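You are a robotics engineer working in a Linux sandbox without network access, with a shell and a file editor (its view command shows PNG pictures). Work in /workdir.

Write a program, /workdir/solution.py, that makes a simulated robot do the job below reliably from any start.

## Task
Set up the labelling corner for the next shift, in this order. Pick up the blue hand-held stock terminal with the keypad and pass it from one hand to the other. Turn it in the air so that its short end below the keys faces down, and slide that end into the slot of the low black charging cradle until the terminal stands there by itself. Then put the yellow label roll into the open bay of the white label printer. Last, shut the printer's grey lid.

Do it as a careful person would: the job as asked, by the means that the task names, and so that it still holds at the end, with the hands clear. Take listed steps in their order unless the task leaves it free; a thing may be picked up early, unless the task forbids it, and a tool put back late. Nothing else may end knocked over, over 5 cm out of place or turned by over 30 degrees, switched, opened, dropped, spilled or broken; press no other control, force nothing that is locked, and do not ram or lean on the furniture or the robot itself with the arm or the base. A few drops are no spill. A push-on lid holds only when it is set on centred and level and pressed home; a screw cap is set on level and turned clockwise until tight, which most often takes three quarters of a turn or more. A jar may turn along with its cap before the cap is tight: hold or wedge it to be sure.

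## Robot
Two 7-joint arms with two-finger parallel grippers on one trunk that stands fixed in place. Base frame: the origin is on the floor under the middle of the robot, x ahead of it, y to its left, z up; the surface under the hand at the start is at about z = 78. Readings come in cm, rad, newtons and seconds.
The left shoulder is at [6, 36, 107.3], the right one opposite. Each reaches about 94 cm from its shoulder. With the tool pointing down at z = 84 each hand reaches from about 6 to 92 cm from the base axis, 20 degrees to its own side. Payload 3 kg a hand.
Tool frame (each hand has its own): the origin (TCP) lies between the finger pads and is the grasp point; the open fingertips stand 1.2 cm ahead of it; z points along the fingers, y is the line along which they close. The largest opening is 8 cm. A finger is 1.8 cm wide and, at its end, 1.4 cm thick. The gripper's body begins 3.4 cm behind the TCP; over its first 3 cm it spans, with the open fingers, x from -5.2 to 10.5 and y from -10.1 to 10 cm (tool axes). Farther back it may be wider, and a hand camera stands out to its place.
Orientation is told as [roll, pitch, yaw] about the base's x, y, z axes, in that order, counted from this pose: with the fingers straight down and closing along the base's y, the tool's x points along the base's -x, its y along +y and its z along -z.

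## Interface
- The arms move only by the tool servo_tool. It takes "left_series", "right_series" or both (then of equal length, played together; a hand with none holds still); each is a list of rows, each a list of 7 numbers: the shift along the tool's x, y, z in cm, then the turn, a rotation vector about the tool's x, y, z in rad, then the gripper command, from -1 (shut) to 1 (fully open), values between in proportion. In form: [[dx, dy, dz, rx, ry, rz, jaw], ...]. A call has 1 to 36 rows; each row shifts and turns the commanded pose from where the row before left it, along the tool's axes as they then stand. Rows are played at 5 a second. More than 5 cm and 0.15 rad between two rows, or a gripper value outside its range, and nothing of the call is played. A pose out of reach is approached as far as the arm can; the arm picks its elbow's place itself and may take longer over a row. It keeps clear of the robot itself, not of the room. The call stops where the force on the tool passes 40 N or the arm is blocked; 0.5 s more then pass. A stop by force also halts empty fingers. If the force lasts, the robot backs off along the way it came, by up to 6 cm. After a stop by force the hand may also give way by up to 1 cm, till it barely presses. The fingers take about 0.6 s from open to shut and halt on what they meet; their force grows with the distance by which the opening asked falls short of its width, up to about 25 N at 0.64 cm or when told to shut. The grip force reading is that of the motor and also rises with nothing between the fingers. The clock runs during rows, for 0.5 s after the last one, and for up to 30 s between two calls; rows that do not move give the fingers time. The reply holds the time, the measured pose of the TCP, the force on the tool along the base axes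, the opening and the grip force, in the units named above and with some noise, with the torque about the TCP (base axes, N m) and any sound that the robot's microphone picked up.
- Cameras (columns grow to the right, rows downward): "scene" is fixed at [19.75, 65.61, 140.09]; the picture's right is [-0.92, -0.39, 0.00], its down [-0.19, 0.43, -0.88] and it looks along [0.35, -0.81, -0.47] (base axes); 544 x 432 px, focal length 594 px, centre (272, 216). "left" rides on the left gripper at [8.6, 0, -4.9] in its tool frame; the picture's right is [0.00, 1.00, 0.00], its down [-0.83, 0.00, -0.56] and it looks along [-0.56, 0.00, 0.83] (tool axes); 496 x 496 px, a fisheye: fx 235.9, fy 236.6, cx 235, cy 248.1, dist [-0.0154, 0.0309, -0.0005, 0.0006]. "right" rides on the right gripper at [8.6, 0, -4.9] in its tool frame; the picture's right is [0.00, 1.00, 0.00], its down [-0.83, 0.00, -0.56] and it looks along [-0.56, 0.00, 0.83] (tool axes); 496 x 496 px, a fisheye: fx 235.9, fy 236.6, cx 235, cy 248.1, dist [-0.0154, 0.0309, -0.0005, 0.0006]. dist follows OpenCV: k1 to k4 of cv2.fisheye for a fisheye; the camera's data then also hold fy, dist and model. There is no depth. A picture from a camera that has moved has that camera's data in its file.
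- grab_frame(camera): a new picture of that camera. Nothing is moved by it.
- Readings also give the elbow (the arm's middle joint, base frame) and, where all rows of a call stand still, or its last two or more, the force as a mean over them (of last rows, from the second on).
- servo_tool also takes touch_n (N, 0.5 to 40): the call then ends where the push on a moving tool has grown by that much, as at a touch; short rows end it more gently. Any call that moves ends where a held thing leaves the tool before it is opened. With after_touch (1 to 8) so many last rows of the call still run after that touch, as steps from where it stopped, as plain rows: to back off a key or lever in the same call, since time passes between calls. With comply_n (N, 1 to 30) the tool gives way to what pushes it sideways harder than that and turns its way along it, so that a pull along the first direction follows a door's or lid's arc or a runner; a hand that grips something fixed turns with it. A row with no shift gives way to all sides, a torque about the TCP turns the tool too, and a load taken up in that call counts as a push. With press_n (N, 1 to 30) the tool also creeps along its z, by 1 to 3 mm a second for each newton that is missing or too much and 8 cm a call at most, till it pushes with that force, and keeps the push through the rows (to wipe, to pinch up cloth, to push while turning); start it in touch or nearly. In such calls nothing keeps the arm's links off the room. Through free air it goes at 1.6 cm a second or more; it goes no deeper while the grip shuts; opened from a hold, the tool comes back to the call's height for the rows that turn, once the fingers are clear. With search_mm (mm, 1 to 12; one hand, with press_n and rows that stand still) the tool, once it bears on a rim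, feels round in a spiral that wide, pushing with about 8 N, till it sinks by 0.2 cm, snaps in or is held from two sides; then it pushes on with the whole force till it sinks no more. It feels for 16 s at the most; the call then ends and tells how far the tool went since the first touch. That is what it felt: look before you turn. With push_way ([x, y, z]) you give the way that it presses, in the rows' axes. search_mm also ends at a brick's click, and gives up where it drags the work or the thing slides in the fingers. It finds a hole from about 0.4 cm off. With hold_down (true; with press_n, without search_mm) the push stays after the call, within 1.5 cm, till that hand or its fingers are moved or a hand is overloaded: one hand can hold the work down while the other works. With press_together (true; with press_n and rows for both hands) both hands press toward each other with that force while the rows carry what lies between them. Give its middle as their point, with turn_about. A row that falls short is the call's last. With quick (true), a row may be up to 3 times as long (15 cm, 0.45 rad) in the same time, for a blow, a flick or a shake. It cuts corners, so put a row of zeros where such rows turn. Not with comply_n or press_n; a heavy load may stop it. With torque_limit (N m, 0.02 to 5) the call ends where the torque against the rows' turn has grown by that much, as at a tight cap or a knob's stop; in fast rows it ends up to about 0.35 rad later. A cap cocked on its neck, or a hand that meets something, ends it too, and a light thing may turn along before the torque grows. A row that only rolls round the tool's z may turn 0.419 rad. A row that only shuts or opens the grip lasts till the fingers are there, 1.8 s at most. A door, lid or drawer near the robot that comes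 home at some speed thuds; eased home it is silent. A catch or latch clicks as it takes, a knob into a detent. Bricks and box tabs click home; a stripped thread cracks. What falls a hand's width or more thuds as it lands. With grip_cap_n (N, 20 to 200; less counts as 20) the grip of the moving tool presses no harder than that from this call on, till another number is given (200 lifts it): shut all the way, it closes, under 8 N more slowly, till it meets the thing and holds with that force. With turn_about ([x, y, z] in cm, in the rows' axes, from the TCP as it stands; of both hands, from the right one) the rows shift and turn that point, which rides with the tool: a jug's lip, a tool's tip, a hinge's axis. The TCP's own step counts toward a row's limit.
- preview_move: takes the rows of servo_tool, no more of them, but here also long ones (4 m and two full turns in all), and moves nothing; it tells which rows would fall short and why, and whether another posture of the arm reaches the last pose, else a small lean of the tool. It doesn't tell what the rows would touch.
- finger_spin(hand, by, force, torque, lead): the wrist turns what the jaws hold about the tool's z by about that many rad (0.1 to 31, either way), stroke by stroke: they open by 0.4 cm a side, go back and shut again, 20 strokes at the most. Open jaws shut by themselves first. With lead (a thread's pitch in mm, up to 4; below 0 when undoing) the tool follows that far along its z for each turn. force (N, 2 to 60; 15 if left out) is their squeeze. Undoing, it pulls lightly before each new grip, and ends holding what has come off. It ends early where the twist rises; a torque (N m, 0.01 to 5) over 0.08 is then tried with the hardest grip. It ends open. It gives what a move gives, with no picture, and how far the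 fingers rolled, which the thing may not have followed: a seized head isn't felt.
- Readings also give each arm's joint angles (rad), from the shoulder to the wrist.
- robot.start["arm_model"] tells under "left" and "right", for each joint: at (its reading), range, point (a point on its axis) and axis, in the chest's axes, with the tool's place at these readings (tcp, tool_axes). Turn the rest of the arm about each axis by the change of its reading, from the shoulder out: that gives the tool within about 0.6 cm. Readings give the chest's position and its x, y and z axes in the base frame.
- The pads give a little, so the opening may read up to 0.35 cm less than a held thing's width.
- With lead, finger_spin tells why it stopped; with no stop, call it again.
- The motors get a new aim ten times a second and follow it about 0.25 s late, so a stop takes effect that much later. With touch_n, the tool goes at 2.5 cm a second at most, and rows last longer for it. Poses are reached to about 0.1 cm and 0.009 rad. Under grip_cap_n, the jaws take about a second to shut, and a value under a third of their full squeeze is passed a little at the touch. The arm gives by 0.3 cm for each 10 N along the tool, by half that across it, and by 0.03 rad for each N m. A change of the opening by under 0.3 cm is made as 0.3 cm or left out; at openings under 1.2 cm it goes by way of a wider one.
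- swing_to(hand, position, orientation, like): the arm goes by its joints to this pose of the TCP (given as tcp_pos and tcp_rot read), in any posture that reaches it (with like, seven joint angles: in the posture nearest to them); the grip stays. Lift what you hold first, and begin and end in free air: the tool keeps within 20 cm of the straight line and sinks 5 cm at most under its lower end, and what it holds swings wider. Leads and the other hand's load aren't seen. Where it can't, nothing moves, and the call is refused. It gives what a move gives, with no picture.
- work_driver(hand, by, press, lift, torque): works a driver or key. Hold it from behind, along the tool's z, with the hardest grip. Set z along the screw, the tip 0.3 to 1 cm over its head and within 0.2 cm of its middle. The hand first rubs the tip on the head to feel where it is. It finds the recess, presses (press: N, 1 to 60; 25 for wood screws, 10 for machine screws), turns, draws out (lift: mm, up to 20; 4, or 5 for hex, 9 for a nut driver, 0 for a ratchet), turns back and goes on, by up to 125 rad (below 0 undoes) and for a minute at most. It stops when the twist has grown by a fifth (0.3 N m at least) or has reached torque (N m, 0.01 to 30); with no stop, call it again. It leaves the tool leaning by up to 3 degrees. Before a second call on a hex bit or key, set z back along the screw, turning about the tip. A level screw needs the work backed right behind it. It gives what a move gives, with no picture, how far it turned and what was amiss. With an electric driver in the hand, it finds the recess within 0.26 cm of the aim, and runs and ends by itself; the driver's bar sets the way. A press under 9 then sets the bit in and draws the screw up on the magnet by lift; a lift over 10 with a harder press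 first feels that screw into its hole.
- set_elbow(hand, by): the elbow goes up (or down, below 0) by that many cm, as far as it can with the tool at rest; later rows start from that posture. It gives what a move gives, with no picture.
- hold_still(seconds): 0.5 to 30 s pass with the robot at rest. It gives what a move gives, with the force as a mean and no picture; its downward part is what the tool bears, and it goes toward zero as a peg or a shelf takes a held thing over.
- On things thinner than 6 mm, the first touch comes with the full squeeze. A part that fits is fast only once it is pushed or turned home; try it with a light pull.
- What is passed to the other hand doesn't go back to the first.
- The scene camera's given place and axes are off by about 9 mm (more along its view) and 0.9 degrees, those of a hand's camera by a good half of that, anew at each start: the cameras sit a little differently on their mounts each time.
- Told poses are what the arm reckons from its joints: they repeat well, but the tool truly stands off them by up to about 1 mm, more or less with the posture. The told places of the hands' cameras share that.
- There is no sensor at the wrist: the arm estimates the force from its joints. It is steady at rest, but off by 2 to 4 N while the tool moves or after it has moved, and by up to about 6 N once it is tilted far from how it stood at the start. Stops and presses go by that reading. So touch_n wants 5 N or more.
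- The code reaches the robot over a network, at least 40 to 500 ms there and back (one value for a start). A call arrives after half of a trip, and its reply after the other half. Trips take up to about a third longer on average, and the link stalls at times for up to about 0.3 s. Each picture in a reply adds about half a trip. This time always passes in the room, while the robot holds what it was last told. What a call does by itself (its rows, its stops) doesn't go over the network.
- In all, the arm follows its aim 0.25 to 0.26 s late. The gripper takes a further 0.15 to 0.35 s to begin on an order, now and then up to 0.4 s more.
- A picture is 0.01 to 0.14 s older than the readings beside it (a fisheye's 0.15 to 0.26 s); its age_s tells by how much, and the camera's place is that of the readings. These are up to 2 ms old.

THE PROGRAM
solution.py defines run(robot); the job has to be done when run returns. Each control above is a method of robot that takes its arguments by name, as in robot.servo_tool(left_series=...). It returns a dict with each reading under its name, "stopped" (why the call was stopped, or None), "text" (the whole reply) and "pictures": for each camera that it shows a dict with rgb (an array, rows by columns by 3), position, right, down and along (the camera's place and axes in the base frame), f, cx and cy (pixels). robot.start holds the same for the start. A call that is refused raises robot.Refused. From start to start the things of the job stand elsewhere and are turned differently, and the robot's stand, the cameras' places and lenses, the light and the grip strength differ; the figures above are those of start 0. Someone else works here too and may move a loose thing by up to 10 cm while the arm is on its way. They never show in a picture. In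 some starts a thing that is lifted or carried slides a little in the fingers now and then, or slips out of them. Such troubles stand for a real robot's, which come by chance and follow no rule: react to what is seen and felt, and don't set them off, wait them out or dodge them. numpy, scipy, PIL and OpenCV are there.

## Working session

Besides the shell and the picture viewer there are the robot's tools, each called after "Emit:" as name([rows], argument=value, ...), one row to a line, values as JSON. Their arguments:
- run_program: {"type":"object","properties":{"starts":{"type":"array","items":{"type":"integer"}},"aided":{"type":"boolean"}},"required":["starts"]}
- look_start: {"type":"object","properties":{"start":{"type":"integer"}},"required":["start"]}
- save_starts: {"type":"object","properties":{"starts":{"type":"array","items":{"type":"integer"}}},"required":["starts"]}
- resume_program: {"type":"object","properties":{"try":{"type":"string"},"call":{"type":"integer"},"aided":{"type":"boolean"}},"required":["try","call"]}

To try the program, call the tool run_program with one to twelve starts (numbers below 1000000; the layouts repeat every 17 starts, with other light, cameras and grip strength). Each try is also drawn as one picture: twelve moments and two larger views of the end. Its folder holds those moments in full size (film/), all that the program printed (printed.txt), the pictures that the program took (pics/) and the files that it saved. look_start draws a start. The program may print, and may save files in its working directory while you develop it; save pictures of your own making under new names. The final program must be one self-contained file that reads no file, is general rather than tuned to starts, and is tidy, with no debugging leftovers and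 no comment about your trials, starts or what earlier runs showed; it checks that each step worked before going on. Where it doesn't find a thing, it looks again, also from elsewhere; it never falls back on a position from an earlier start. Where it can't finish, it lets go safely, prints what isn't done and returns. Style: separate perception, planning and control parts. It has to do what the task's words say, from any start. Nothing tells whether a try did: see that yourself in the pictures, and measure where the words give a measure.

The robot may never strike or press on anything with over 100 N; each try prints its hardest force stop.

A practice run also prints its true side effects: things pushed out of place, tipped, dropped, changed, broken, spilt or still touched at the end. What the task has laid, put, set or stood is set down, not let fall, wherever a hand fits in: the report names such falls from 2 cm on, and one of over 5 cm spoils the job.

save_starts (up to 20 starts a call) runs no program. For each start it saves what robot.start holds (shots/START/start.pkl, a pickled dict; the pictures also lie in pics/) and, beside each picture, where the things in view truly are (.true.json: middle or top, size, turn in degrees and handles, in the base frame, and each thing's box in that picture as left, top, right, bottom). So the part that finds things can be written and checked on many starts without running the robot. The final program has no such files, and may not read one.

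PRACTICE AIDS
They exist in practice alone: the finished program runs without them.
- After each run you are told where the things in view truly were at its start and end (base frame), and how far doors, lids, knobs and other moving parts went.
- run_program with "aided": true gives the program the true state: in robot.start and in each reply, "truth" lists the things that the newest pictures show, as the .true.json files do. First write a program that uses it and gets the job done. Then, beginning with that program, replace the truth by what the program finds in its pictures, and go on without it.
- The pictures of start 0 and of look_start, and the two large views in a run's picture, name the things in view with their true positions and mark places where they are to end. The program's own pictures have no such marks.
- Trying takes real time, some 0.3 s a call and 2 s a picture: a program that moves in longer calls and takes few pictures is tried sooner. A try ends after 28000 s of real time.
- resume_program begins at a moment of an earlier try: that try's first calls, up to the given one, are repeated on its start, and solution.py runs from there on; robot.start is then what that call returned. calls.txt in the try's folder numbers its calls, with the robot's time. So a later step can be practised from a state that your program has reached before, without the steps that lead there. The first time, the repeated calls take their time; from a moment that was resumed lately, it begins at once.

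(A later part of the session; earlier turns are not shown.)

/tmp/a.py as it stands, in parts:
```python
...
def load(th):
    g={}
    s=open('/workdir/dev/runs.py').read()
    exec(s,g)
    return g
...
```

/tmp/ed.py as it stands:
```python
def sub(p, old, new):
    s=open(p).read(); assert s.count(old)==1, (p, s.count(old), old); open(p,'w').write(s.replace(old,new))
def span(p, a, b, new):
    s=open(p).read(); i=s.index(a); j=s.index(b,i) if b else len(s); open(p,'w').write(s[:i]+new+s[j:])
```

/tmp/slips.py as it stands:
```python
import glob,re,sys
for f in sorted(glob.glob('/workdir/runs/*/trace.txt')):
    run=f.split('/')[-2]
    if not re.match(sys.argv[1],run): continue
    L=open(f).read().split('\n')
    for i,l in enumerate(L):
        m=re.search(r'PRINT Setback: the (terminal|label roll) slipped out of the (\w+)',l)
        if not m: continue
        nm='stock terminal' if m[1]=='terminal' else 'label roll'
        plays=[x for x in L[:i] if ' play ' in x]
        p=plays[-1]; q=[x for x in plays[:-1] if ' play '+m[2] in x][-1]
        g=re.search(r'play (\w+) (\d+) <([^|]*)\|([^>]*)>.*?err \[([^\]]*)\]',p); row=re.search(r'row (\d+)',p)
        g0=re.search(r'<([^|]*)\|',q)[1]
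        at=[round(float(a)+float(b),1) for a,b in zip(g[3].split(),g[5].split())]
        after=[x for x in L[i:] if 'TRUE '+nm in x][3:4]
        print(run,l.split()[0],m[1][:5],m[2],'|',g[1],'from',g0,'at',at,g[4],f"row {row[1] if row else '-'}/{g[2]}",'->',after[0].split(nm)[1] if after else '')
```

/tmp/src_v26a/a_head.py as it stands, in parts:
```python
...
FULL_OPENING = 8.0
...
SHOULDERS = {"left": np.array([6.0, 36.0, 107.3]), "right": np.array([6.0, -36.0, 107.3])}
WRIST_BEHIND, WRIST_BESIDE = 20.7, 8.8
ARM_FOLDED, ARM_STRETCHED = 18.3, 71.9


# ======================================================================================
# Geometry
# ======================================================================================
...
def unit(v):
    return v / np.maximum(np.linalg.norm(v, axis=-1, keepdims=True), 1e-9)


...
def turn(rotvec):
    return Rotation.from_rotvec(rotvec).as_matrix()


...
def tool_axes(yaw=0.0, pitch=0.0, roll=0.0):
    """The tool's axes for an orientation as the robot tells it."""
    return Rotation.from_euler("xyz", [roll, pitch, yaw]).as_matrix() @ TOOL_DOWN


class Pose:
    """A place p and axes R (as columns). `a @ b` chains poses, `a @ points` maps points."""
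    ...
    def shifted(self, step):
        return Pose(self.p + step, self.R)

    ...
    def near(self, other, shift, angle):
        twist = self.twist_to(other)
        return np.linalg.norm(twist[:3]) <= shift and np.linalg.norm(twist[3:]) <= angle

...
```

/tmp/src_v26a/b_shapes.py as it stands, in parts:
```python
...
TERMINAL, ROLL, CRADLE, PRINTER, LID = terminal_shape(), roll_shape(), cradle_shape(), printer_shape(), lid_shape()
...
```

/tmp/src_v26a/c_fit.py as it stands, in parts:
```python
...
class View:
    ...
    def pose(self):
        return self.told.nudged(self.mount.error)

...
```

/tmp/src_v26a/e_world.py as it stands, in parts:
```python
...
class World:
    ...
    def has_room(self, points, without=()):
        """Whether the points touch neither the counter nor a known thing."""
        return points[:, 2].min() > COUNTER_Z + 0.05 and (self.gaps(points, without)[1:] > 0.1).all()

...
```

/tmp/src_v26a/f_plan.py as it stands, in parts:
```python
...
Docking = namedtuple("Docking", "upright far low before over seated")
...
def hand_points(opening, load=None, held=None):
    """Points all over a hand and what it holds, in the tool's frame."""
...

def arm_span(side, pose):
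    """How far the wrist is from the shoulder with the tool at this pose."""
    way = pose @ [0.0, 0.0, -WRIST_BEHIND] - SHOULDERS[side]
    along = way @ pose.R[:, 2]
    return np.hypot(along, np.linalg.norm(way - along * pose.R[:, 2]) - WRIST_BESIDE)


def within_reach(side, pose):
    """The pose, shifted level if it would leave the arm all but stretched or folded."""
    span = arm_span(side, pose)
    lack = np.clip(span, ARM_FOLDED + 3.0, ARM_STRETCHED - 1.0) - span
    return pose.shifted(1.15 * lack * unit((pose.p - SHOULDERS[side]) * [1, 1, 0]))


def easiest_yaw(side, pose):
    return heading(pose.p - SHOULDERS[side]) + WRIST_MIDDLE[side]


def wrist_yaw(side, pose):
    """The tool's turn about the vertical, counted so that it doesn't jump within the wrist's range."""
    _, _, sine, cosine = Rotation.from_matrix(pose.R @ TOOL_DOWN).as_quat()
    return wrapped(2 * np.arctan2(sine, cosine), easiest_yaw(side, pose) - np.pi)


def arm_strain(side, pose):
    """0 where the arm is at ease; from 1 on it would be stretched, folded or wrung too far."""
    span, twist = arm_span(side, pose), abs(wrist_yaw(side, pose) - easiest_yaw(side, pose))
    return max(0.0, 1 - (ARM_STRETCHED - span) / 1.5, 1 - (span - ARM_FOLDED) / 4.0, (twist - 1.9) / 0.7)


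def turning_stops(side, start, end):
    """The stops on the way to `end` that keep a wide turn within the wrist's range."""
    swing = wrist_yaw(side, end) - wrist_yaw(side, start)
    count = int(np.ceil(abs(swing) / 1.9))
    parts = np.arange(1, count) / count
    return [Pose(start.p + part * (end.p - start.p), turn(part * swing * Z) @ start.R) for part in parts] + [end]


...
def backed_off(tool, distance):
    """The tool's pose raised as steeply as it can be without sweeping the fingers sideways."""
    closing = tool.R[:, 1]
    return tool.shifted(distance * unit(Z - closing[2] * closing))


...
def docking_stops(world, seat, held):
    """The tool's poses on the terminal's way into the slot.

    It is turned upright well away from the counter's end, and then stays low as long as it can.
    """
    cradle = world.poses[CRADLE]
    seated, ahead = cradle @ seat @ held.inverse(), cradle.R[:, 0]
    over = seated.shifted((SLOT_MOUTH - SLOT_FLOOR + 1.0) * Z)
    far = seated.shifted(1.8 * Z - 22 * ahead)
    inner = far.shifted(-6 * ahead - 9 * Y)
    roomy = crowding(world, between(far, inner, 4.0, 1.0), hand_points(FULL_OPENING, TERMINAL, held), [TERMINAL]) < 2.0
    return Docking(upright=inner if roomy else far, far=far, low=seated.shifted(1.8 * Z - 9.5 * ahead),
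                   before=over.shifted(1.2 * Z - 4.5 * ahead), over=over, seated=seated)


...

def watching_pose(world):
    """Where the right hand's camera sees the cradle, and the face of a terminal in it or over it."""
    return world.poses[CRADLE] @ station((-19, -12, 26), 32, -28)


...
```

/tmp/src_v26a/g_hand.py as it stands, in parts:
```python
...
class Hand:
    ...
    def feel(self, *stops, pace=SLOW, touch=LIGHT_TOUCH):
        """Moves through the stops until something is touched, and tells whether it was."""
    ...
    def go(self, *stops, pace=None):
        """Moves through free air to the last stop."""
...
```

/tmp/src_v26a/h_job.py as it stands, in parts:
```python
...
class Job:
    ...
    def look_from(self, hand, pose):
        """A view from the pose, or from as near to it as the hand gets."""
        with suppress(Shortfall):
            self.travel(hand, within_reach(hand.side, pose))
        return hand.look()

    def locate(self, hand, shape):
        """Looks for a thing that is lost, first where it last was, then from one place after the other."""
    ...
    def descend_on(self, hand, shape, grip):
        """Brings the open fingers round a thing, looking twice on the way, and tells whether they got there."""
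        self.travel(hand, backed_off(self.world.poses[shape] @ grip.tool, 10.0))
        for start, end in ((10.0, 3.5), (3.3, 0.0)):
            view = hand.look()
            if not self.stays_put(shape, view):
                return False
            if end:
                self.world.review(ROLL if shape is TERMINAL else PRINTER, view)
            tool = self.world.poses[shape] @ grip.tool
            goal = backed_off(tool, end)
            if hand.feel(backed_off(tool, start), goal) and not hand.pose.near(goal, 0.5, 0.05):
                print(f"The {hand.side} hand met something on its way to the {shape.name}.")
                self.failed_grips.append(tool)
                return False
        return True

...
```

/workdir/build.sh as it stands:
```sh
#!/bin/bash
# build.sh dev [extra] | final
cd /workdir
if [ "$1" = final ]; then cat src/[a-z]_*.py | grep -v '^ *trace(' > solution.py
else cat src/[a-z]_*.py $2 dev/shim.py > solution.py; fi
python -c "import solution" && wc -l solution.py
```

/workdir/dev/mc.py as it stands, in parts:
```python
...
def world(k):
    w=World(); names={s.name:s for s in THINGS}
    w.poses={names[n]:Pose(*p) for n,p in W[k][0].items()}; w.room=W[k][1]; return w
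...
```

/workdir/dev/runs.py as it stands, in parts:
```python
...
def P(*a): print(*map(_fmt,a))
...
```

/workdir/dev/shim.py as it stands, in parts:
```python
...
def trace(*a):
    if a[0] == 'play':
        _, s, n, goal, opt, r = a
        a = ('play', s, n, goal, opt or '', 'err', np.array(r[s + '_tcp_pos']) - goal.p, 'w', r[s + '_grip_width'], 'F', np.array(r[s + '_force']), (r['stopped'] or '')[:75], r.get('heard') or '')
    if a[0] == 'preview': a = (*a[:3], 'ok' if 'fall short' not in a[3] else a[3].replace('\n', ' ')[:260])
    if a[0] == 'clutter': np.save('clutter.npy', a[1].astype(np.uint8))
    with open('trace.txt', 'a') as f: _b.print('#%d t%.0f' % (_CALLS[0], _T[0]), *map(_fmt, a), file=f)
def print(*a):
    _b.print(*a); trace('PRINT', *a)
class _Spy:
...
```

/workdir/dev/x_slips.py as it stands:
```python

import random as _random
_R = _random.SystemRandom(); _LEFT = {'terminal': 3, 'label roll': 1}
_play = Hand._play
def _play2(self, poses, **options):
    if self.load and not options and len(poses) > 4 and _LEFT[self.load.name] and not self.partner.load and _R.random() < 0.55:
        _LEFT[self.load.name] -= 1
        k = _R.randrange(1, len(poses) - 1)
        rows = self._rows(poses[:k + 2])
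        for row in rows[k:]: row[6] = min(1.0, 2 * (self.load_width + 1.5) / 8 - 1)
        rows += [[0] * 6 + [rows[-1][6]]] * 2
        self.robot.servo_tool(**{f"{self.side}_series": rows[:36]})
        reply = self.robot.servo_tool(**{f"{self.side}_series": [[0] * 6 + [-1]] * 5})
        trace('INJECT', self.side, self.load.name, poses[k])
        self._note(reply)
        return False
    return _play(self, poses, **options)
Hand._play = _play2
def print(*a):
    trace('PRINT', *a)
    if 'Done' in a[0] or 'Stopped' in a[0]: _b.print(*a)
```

```bash
cd /workdir; cat > /tmp/e1.py <<'E'
exec(open('/tmp/ed.py').read())
sub('src/a_head.py','''ARM_FOLDED, ARM_STRETCHED = 18.3, 71.9
''','''ARM_FOLDED, ARM_STRETCHED = 18.3, 71.9
UPPER_ARM, FOREARM = 32.7, 39.3
# How far the hand can be cocked back from the line between elbow and wrist.
WRIST_COCKED = 0.365
''')
span('src/f_plan.py','def arm_span','def within_reach','''def arm_posture(side, pose):
    """With the tool at this pose: the span from shoulder to wrist, and how much farther the hand could be cocked."""
    way = pose @ [0.0, 0.0, -WRIST_BEHIND] - SHOULDERS[side]
    along = way @ pose.R[:, 2]
    across = np.linalg.norm(way - along * pose.R[:, 2]) - WRIST_BESIDE
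    span = np.hypot(along, across)
    forearm_slant = np.arccos(min(1.0, (FOREARM ** 2 + span ** 2 - UPPER_ARM ** 2) / (2 * FOREARM * span)))
    return span, np.arctan2(across, along) - forearm_slant + WRIST_COCKED


''')
sub('src/f_plan.py','''    span = arm_span(side, pose)
    lack''','''    span, _ = arm_posture(side, pose)
    lack''')
sub('src/f_plan.py','''def easiest_yaw(''','''def uncocked(side, pose):
    """The pose, tipped towards the vertical if it would cock the hand back almost as far as it goes."""
    _, play = arm_posture(side, pose)
    return Pose(pose.p, turn(max(0.0, 0.2 - play) * unit(np.cross(Z, pose.R[:, 2]))) @ pose.R)


def easiest_yaw(''')
span('src/f_plan.py','def arm_strain','def turning_stops','''def arm_strain(side, pose):
    """0 where the arm is at ease; from 1 on it would be stretched, folded, cocked or wrung too far."""
    (span, play), twist = arm_posture(side, pose), abs(wrist_yaw(side, pose) - easiest_yaw(side, pose))
    return max(0.0, 1 - (ARM_STRETCHED - span) / 1.5, 1 - (span - ARM_FOLDED) / 4.0, 1.2 - play / 0.15,
               (twist - 1.9) / 0.7)


''')
span('src/f_plan.py','    return Docking(upright','def watching_pose','''    on_the_way = (inner if roomy else far, far, seated.shifted(1.8 * Z - 9.5 * ahead))
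    return Docking(*(uncocked("left", stop) for stop in on_the_way), over.shifted(1.2 * Z - 4.5 * ahead), over, seated)


def room_to_dock(world, seat, held):
    """Whether the hand stays above the terminal, at ease, and off everything else as it lets go."""
    stops = docking_stops(world, seat, held)
    at_ease = stops.seated.R[2, 2] < -0.2 and all(arm_strain("left", stop) < 1 for stop in stops)
    return at_ease and world.has_room(stops.seated @ hand_points(FULL_OPENING), [TERMINAL])


''')
sub('src/h_job.py','''            if hand.feel(backed_off(tool, start), goal) and not hand.pose.near(goal, 0.5, 0.05):
                print(f"The {hand.side} hand met something on its way to the {shape.name}.")
''','''            with suppress(Shortfall):
                hand.feel(backed_off(tool, start), goal)
            if not hand.pose.near(goal, 0.5, 0.05):
                print(f"The {hand.side} hand didn't get down to the {shape.name}.")
''')
E
python /tmp/e1.py; grep -n arm_span src/* dev/*; ./build.sh dev
cat > /tmp/v6.py <<'E'
import pickle,glob,numpy as np,solution as S
rows=[]
for f in sorted(glob.glob('runs/0[23]*/calls.pkl')):
    try: L=pickle.load(open(f,'rb'))
    except Exception: continue
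    for i,(n,kw,r) in enumerate(L):
        if n=='servo_tool' and isinstance(r,dict):
            s='left' if 'left_series' in kw else 'right'
            ro,p,y=r[s+'_tcp_rot']; P=S.Pose(r[s+'_tcp_pos'],S.tool_axes(y,p,ro))
            sp,play=S.arm_posture(s,P); q=r[s+'_joint angles']
            if play<0.3: rows.append((round(play,2),round(q[5]+.576,2),f.split('/')[1],i,s,P.p.round(1),np.degrees([ro,p,y]).round(),np.round(q,1)))
rows.sort(key=lambda r:r[0]); print(len(rows))
for r in rows[:30]+rows[30::8]: print(*r)
E
PYTHONPATH=. python /tmp/v6.py | cut -c1-170
```

```text
1982 solution.pyTraceback (most recent call last):
  File "/tmp/v6.py", line 1, in <module>
    import pickle,glob,numpy as np,solution as S
  File "/workdir/solution.py", line 11, in <module>
    import cv2
ModuleNotFoundError: No module named 'cv2'
```

```bash
cd /workdir; echo $PYTHONPATH; PYTHONPATH=$PYTHONPATH:. python /tmp/v6.py | cut -c1-170
```

```text
113
-0.18 1.19 020_start65 101 right [43.5 -4.  91.9] [  0. -52.  29.] [-0.7 -1.3  1.8  2.6  2.4  0.6 -1.2]
-0.18 1.19 020_start65 102 right [43.5 -4.  91.9] [  0. -52.  29.] [-0.7 -1.3  1.8  2.6  2.4  0.6 -1.2]
-0.18 1.19 020_start65 103 right [43.5 -4.  91.9] [  0. -52.  29.] [-0.7 -1.3  1.8  2.6  2.4  0.6 -1.2]
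-0.16 0.87 025_start88 195 left [52.2 14.9 94. ] [  1. -70.  -1.] [ 2.2  1.6 -1.3  2.5  2.7  0.3 -1. ]
-0.16 0.87 025_start88 196 left [52.1 15.1 93.9] [  1. -70.  -1.] [ 2.2  1.6 -1.3  2.5  2.7  0.3 -1. ]
-0.14 1.15 020_start65 104 right [40.8 -5.5 94.3] [  0. -52.  29.] [-0.5 -1.2  1.7  2.7  2.4  0.6 -1.1]
-0.14 0.87 031_start119 139 left [52.5 14.7 93.8] [ -1. -70.   1.] [ 2.2  1.6 -1.3  2.4  2.7  0.3 -0.9]
-0.13 0.87 031_start119 138 left [52.5 14.6 93.9] [ -0. -70.   1.] [ 2.2  1.6 -1.3  2.4  2.7  0.3 -0.9]
-0.12 0.83 021_start62 115 left [52.4 14.7 94.7] [  0. -70.   1.] [ 2.2  1.5 -1.3  2.4  2.7  0.3 -1. ]
-0.11 0.91 025_start88 209 left [68.5 14.9 94.4] [  1. -70.  -1.] [ 1.7  1.5 -1.4  2.   2.7  0.3 -1.2]
-0.09 0.87 021_start62 108 left [66.4 13.9 91.3] [ -1. -70.   2.] [ 1.8  1.7 -1.3  2.   2.7  0.3 -1. ]
-0.09 0.87 021_start62 109 left [66.4 13.9 91.3] [ -1. -70.   2.] [ 1.8  1.7 -1.3  2.   2.7  0.3 -1. ]
-0.09 0.87 021_start62 110 left [66.4 13.9 91.3] [ -1. -70.   2.] [ 1.8  1.7 -1.3  2.   2.7  0.3 -1. ]
-0.08 0.9 021_start62 128 left [68.8 14.8 95.1] [ -1. -70.   2.] [ 1.7  1.6 -1.4  2.   2.7  0.3 -1.1]
-0.07 0.9 025_start88 210 left [68.6 14.9 98.4] [  1. -70.  -1.] [ 1.7  1.4 -1.4  2.   2.6  0.3 -1.2]
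-0.07 0.89 031_start119 152 left [68.8 14.8 94.4] [  1. -70.   0.] [ 1.7  1.6 -1.4  2.   2.7  0.3 -1.1]
-0.06 0.87 021_start62 105 left [66.4 13.8 94.7] [  0. -70.   1.] [ 1.8  1.6 -1.4  2.1  2.6  0.3 -1. ]
-0.06 0.88 021_start62 113 left [66.5 13.9 95.8] [ -1. -70.   2.] [ 1.8  1.6 -1.4  2.1  2.6  0.3 -1. ]
-0.06 0.93 025_start88 199 left [69.7 14.9 97.8] [ -1. -70.   1.] [ 1.7  1.5 -1.4  2.   2.6  0.4 -1.1]
-0.06 0.88 025_start88 205 left [74.2 14.9 92.3] [  1. -70.  -1.] [ 1.5  1.6 -1.3  1.8  2.7  0.3 -1.1]
-0.06 0.88 025_start88 208 left [74.2 14.9 92.3] [  1. -70.  -1.] [ 1.5  1.6 -1.3  1.8  2.7  0.3 -1.1]
-0.05 1.75 024_start79 51 left [52.4 15.  93.9] [ -0. -60.   0.] [-1.1  0.9  1.6  2.7 -2.4  1.2  2. ]
-0.04 0.93 021_start62 118 left [69.9 14.7 98.6] [  0. -70.   0.] [ 1.7  1.5 -1.4  2.   2.5  0.4 -1. ]
-0.04 0.9 021_start62 129 left [68.8 14.8 99.1] [ -1. -70.   2.] [ 1.7  1.5 -1.4  2.   2.6  0.3 -1.1]
-0.04 0.91 025_start88 202 left [73.2 15.  96.8] [ -0. -70.  -0.] [ 1.6  1.5 -1.4  1.9  2.6  0.3 -1.1]
-0.04 0.91 031_start119 142 left [69.9 14.9 97.9] [ -0. -70.   1.] [ 1.7  1.5 -1.4  2.   2.6  0.3 -1. ]
-0.04 0.89 031_start119 153 left [68.8 14.8 98.4] [  1. -70.   0.] [ 1.7  1.5 -1.4  2.   2.6  0.3 -1.1]
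-0.03 0.87 021_start62 124 left [74.4 14.8 93. ] [ -1. -70.   2.] [ 1.5  1.6 -1.4  1.8  2.7  0.3 -1.1]
-0.03 0.87 021_start62 127 left [74.4 14.8 93. ] [ -1. -70.   2.] [ 1.5  1.6 -1.4  1.8  2.7  0.3 -1.1]
-0.03 0.86 031_start119 148 left [74.4 14.9 92.3] [  1. -70.   0.] [ 1.5  1.6 -1.3  1.8  2.7  0.3 -1.1]
-0.03 0.86 031_start119 151 left [74.4 14.9 92.3] [  1. -70.   0.] [ 1.5  1.6 -1.3  1.8  2.7  0.3 -1.1]
0.0 0.0 031_start132 212 left [54.7 13.3 97.6] [ -0. -52. -29.] [-0.4  0.2  0.8  2.7 -0.  -0.6 -0.2]
0.05 0.04 031_start132 197 left [ 54.7  13.3 100.3] [  0. -52. -30.] [ 0.8  0.1 -0.4  2.7 -0.3 -0.5  0.2]
0.07 0.05 031_start132 184 left [ 54.6  13.3 100.4] [  0. -52. -29.] [ 0.9  0.1 -0.6  2.7 -0.3 -0.5  0.2]
0.09 1.54 024_start79 63 left [74.4 14.9 92.3] [  0. -60.  -1.] [-0.8  1.2  1.3  2.  -2.5  1.   1.7]
0.14 1.36 025_start98 181 left [58.5 19.  79.7] [  -0.   38. -174.] [ 2.4 -0.8 -2.1  2.3 -2.2  0.8 -1.1]
0.21 0.21 031_start127 161 left [52.5 10.1 93.9] [  0. -52.   0.] [ 1.9  0.7 -1.3  2.7  0.1 -0.4  0.8]
0.24 0.88 028_start1017 146 left [69.7 15.  95.9] [  0. -52.  -1.] [ 1.6  1.1 -1.2  2.   2.   0.3 -0.9]
0.25 1.03 025_start94 126 left [74.5 15.  92.3] [  0. -52.  -0.] [ 1.5  1.4 -1.3  1.8  2.1  0.5 -0.7]
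0.26 1.04 031_start134 210 left [79.4 20.2 92.2] [  0. -52.  -1.] [ 1.3  1.4 -1.3  1.7  2.1  0.5 -0.9]
0.28 0.89 028_start1017 136 left [69.9 15.  98. ] [  0. -52.  -0.] [ 1.6  1.1 -1.3  2.   1.9  0.3 -0.9]
```

```bash
cd /workdir; time python dev/mc.py 30 0 7 8 13 2>&1 | cut -c1-260 | tail -30; python /tmp/roomy.py | sed -n '1p;8,9p;14p'
```

```text
multiprocessing/pool.py:48: UserWarning: Gimbal lock detected. Setting third angle to zero since it is not possible to uniquely determine all angles.
  return list(map(*args))
multiprocessing/pool.py:48: UserWarning: Gimbal lock detected. Setting third angle to zero since it is not possible to uniquely determine all angles.
  return list(map(*args))
Counter({0: 67, 1: 51, 'nogrip': 2})
nogrip L8 right rest0 <51.64 -8.65 79.20|0.0 0.0 -76.3>
nogrip L13 right rest0 <54.80 0.88 79.20|0.0 0.0 101.4>
['0|0.0 0.0 -125.7> -> #0 <37.00 0.00 79.20|0.0 0.0 -0.0> (0s)', '.0 0.0 -99.9> -> #0 <37.00 0.00 81.50|-90.0 0.0 -180.0> (1s)', '20|0.0 0.0 45.3> -> #0 <37.00 0.00 79.20|0.0 0.0 180.0> (0s)', '.0 0.0 128.2> -> #0 <37.00 0.00 81.50|-90.0 0.0 -180.0> (1s)', '20
0 inner 1.00 1 z94 foot 2.3-6.6 | 1 z94 foot 0.9-4.4 | 1 z94 foot 1.0-4.4 | 1 z94 foot 3.5-14.4 | 1 z94 foot 2.3-8.4
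7 inner 1.00 1 z94 foot 2.4-6.6 | 1 z94 foot 1.0-4.4 | 1 z94 foot 1.2-4.4 | 1 z94 foot 3.0-11.4 | 1 z94 foot 3.1-11.4
8 inner 1.00 1 z94 foot 2.3-6.6 | 1 z94 foot 0.9-4.4 | 1 z94 foot 0.9-4.4 | 1 z98 foot 3.5-18.4 | 1 z94 foot 3.0-11.4
13 inner 1.00 1 z94 foot 2.4-6.6 | 1 z94 foot 1.1-4.4 | 1 z94 foot 1.9-4.4 | 1 z98 foot 3.5-18.4 | 1 z98 foot 3.5-18.4
real	0m49.335s
user	1m36.118s
sys	0m0.093s
```

```bash
cd /workdir; cat dev/x_passed.py; ./build.sh dev dev/x_passed.py
```

```text
_init = Job.__init__
def _init2(self, robot):
    _init(self, robot); self.passed = True
    self.docked_once = False
Job.__init__ = _init2
_survey = Job.survey
def _survey2(self):
    _survey(self); self.world.lose(TERMINAL)
Job.survey = _survey2
1992 solution.py
```

Emit:
resume_program(try="031_start132", call=160, aided=true)

```text
start 132: the program ran to its end; ended at 486 s after 125 calls; force stops 0; side effects: none; picture: runs/032_start132/film.png
truly, at the start (base frame, cm): stock terminal middle [49.7, 8.0, 79.2], turned -90.0 degrees; charging cradle well top [80.0, 20.0, 79.8], turned -90.0 degrees; label roll middle [63.0, -26.3, 81.1], turned 20.0 degrees; printer roll bay top [74.8, 4.0, 79.4], turned -90.0 degrees; printer lid middle [81.3, 4.0, 92.9], turned to 100.0 degrees (shut 0.0, open 100.0); price checker middle [76.0, -20.0, 88.0], turned -90.0 degrees; printer power key middle [65.2, 8.0, 87.0], slid to -0.0 (shut 0.0, open 0.2); kids wash bottle middle [65.2, -48.9, 90.8], turned -87.0 degrees; dome cap middle [72.7, -48.5, 91.1], turned -87.0 degrees; terminal one key middle [50.6, 9.8, 80.4], slid to -0.0 (shut 0.0, open 0.2); terminal four key middle [49.1, 9.8, 80.4], slid to -0.0 (shut 0.0, open 0.2); terminal seven key middle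 [47.6, 9.8, 80.4], slid to -0.0 (shut 0.0, open 0.2); terminal clear key middle [46.1, 9.8, 80.4], slid to -0.0 (shut 0.0, open 0.2); dome cap middle [62.0, -44.3, 86.1], turned 88.0 degrees; terminal two key middle [50.6, 8.0, 80.4], slid to -0.0 (shut 0.0, open 0.2); terminal five key middle [49.1, 8.0, 80.4], slid to -0.0 (shut 0.0, open 0.2)
truly, at the end (base frame, cm): stock terminal middle [80.0, 19.9, 87.6], turned -89.0 degrees; charging cradle well top [80.0, 20.0, 79.8], turned -90.0 degrees; printer lid middle [74.7, 4.0, 87.4], turned to -0.0 degrees (shut 0.0, open 100.0); kids wash bottle middle [65.2, -48.9, 90.8], turned -87.0 degrees; dome cap middle [62.0, -44.3, 86.1], turned 88.0 degrees; kids wash bottle middle [65.0, -59.7, 91.4], turned -100.0 degrees; rubber stamp middle [50.0, -25.0, 81.9], turned -90.0 degrees; kids wash bottle middle [67.6, -53.5, 86.3], turned -84.0 degrees; dome cap middle [72.7, -48.5, 91.1], turned -87.0 degrees; kids wash bottle middle [66.7, -46.1, 81.2], turned -100.0 degrees; dome cap middle [63.2, -54.1, 81.5], turned -102.0 degrees; kids wash bottle middle [64.6, -62.9, 86.1], turned 104.0 degrees; kids wash bottle middle [69.5, -44.5, 86.1], turned 88.0 degrees; slotted basket middle [67.8, -57.5, 88.5], turned -90.0 degrees; dome cap middle [71.9, -61.6, 93.3], turned -100.0 degrees; kids wash bottle middle [66.3, -70.3, 89.3], turned -83.0 degrees
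truly, parts that move: printer lid turns from 0 (shut) to 100 (open) degrees: 100 at the start, -0 to 100 on the way, -0 at the end; printer power key slides from 0 (shut) to 2 (open) mm: -0 at the start, -0 to -0 on the way, -0 at the end; terminal one key slides from 0 (shut) to 2 (open) mm: -0 at the start, -0 to -0 on the way, -0 at the end; terminal four key slides from 0 (shut) to 2 (open) mm: -0 at the start, -0 to -0 on the way, -0 at the end; terminal seven key slides from 0 (shut) to 2 (open) mm: -0 at the start, -0 to -0 on the way, -0 at the end; terminal clear key slides from 0 (shut) to 2 (open) mm: -0 at the start, -0 to -0 on the way, -0 at the end; terminal two key slides from 0 (shut) to 2 (open) mm: -0 at the start, -0 to -0 on the way, -0 at the end; terminal five key slides from 0 (shut) to 2 (open) mm: -0 at the start, -0 to -0 on the way, -0 at the end
Done: the terminal stands in its cradle, the roll is in the printer and the lid is shut.
```

```bash
cd /workdir; python /tmp/slips.py '030_' | cut -c1-200; grep -h 'in hand' runs/030_start109/trace.txt | cut -c1-150; grep -B12 "didn't go down" runs/030_start109/trace.txt | grep -v 'TRUE label' | cut -c1-220
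```

```text
030_start109 #40 termi right | right from 48.52 3.07 79.69 at [48.6, 3.1, 84.2] -0.3 0.2 -0.2 row 3/3 ->  [49.6, 2.6, 79.2] -91.00 90
030_start115 #40 termi right | right from 48.60 8.12 79.68 at [48.6, 8.1, 84.2] -0.1 -0.1 0.1 row 3/3 ->  [49.9, 8.2, 79.2] -88.00 90
030_start115 #65 termi right | right from 48.68 8.39 79.71 at [48.7, 8.4, 84.2] 0.2 0.1 2.5 row 3/3 ->  [49.9, 8.5, 79.2] -87.00 90
#39 t58 in hand terminal 1 0.88 [-0.    0.    0.11  0.   -0.    0.  ]
#64 t94 in hand terminal 1 1.00 [-0.07  0.    0.09  0.    0.    0.  ]
#82 t119 in hand terminal 1 0.90 [-0.07  0.    0.01  0.    0.    0.  ]
#88 t126 in hand terminal 1 0.77 [-0.  0.  0.  0.  0.  0.]
#91 t132 in hand terminal 1 0.87 [ 0.  0.  0.  0. -0.  0.]
#94 t134 in hand terminal 1 0.87 [ 0.  0. -0.  0. -0.  0.]
#112 t162 in hand terminal 2 0.85 [-3.42 -1.55  0.15  0.    0.02 -0.06]
#117 t168 in hand terminal 2 0.98 [ 0.03 -0.03  0.   -0.    0.    0.  ]
#122 t173 in hand terminal 2 0.98 [-0.21  0.24 -0.    0.   -0.   -0.03]
#127 t177 in hand terminal 2 0.97 [ 0.04  0.01  0.    0.   -0.   -0.  ]
#132 t182 in hand terminal 2 0.98 [-0.01 -0.02 -0.    0.   -0.   -0.01]
#137 t188 in hand terminal 2 0.95 [-0.06  0.03 -0.    0.   -0.   -0.01]
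#156 t215 in hand label roll 1 0.97 [-0.06  0.    0.04  0.    0.    0.  ]
#162 t223 in hand label roll 1 0.98 [-0.03  0.   -0.03  0.    0.    0.  ]
#118 t170    TRUE stock terminal [80.1, 15.2, 91.0] -90.00 2
#118 t170 play left 13 <79.96 17.02 95.14|1.3 -3.2 -90.3> {'touch_n': 8.0} err [0.09 0.02 4.48] w 2.36 F [-3.1  0.2 -3.3] stopped in row 6 (left hand): the force on the tool changed by as much as w 
#119 t171    TRUE stock terminal [80.0, 15.1, 91.0] -90.00 2
#120 t171    TRUE stock terminal [80.0, 15.1, 91.0] -90.00 2
#121 t173    TRUE stock terminal [80.0, 15.1, 91.0] -90.00 2
#122 t173    TRUE stock terminal [80.0, 15.1, 91.0] -90.00 2
#122 t173 in hand terminal 2 0.98 [-0.21  0.24 -0.    0.   -0.   -0.03]
#122 t173 PRINT The terminal didn't go down into the slot; lining it up again.
```

```bash
cd /workdir; cat > /tmp/e2.py <<'E'
exec(open('/tmp/ed.py').read())
sub('dev/x_slips.py',"poses[:k + 2]","poses[:k + _R.choice((2, 3, 4))]")
sub('dev/x_slips.py',"'terminal': 3, 'label roll': 1","'terminal': 2, 'label roll': 1")
sub('dev/x_slips.py',"< 0.55","< (0.25 if self.side == 'right' and self.load is TERMINAL else 0.5)")
sub('dev/x_slips.py',"    if 'Done' in a[0] or 'Stopped' in a[0]: _b.print(*a)","")
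open('dev/x_slips.py','a').write('''
import warnings as _w; _w.simplefilter('ignore')
''')
sub('dev/shim.py',"    _b.print(*a); trace('PRINT', *a)","    trace('PRINT', *a)\n    if 'Done' in a[0] or 'Stopped' in a[0]: _b.print(*a)")
E
python /tmp/e2.py; ./build.sh dev dev/x_slips.py; cp -r src /tmp/src_v26b
```

```text
2006 solution.py
```

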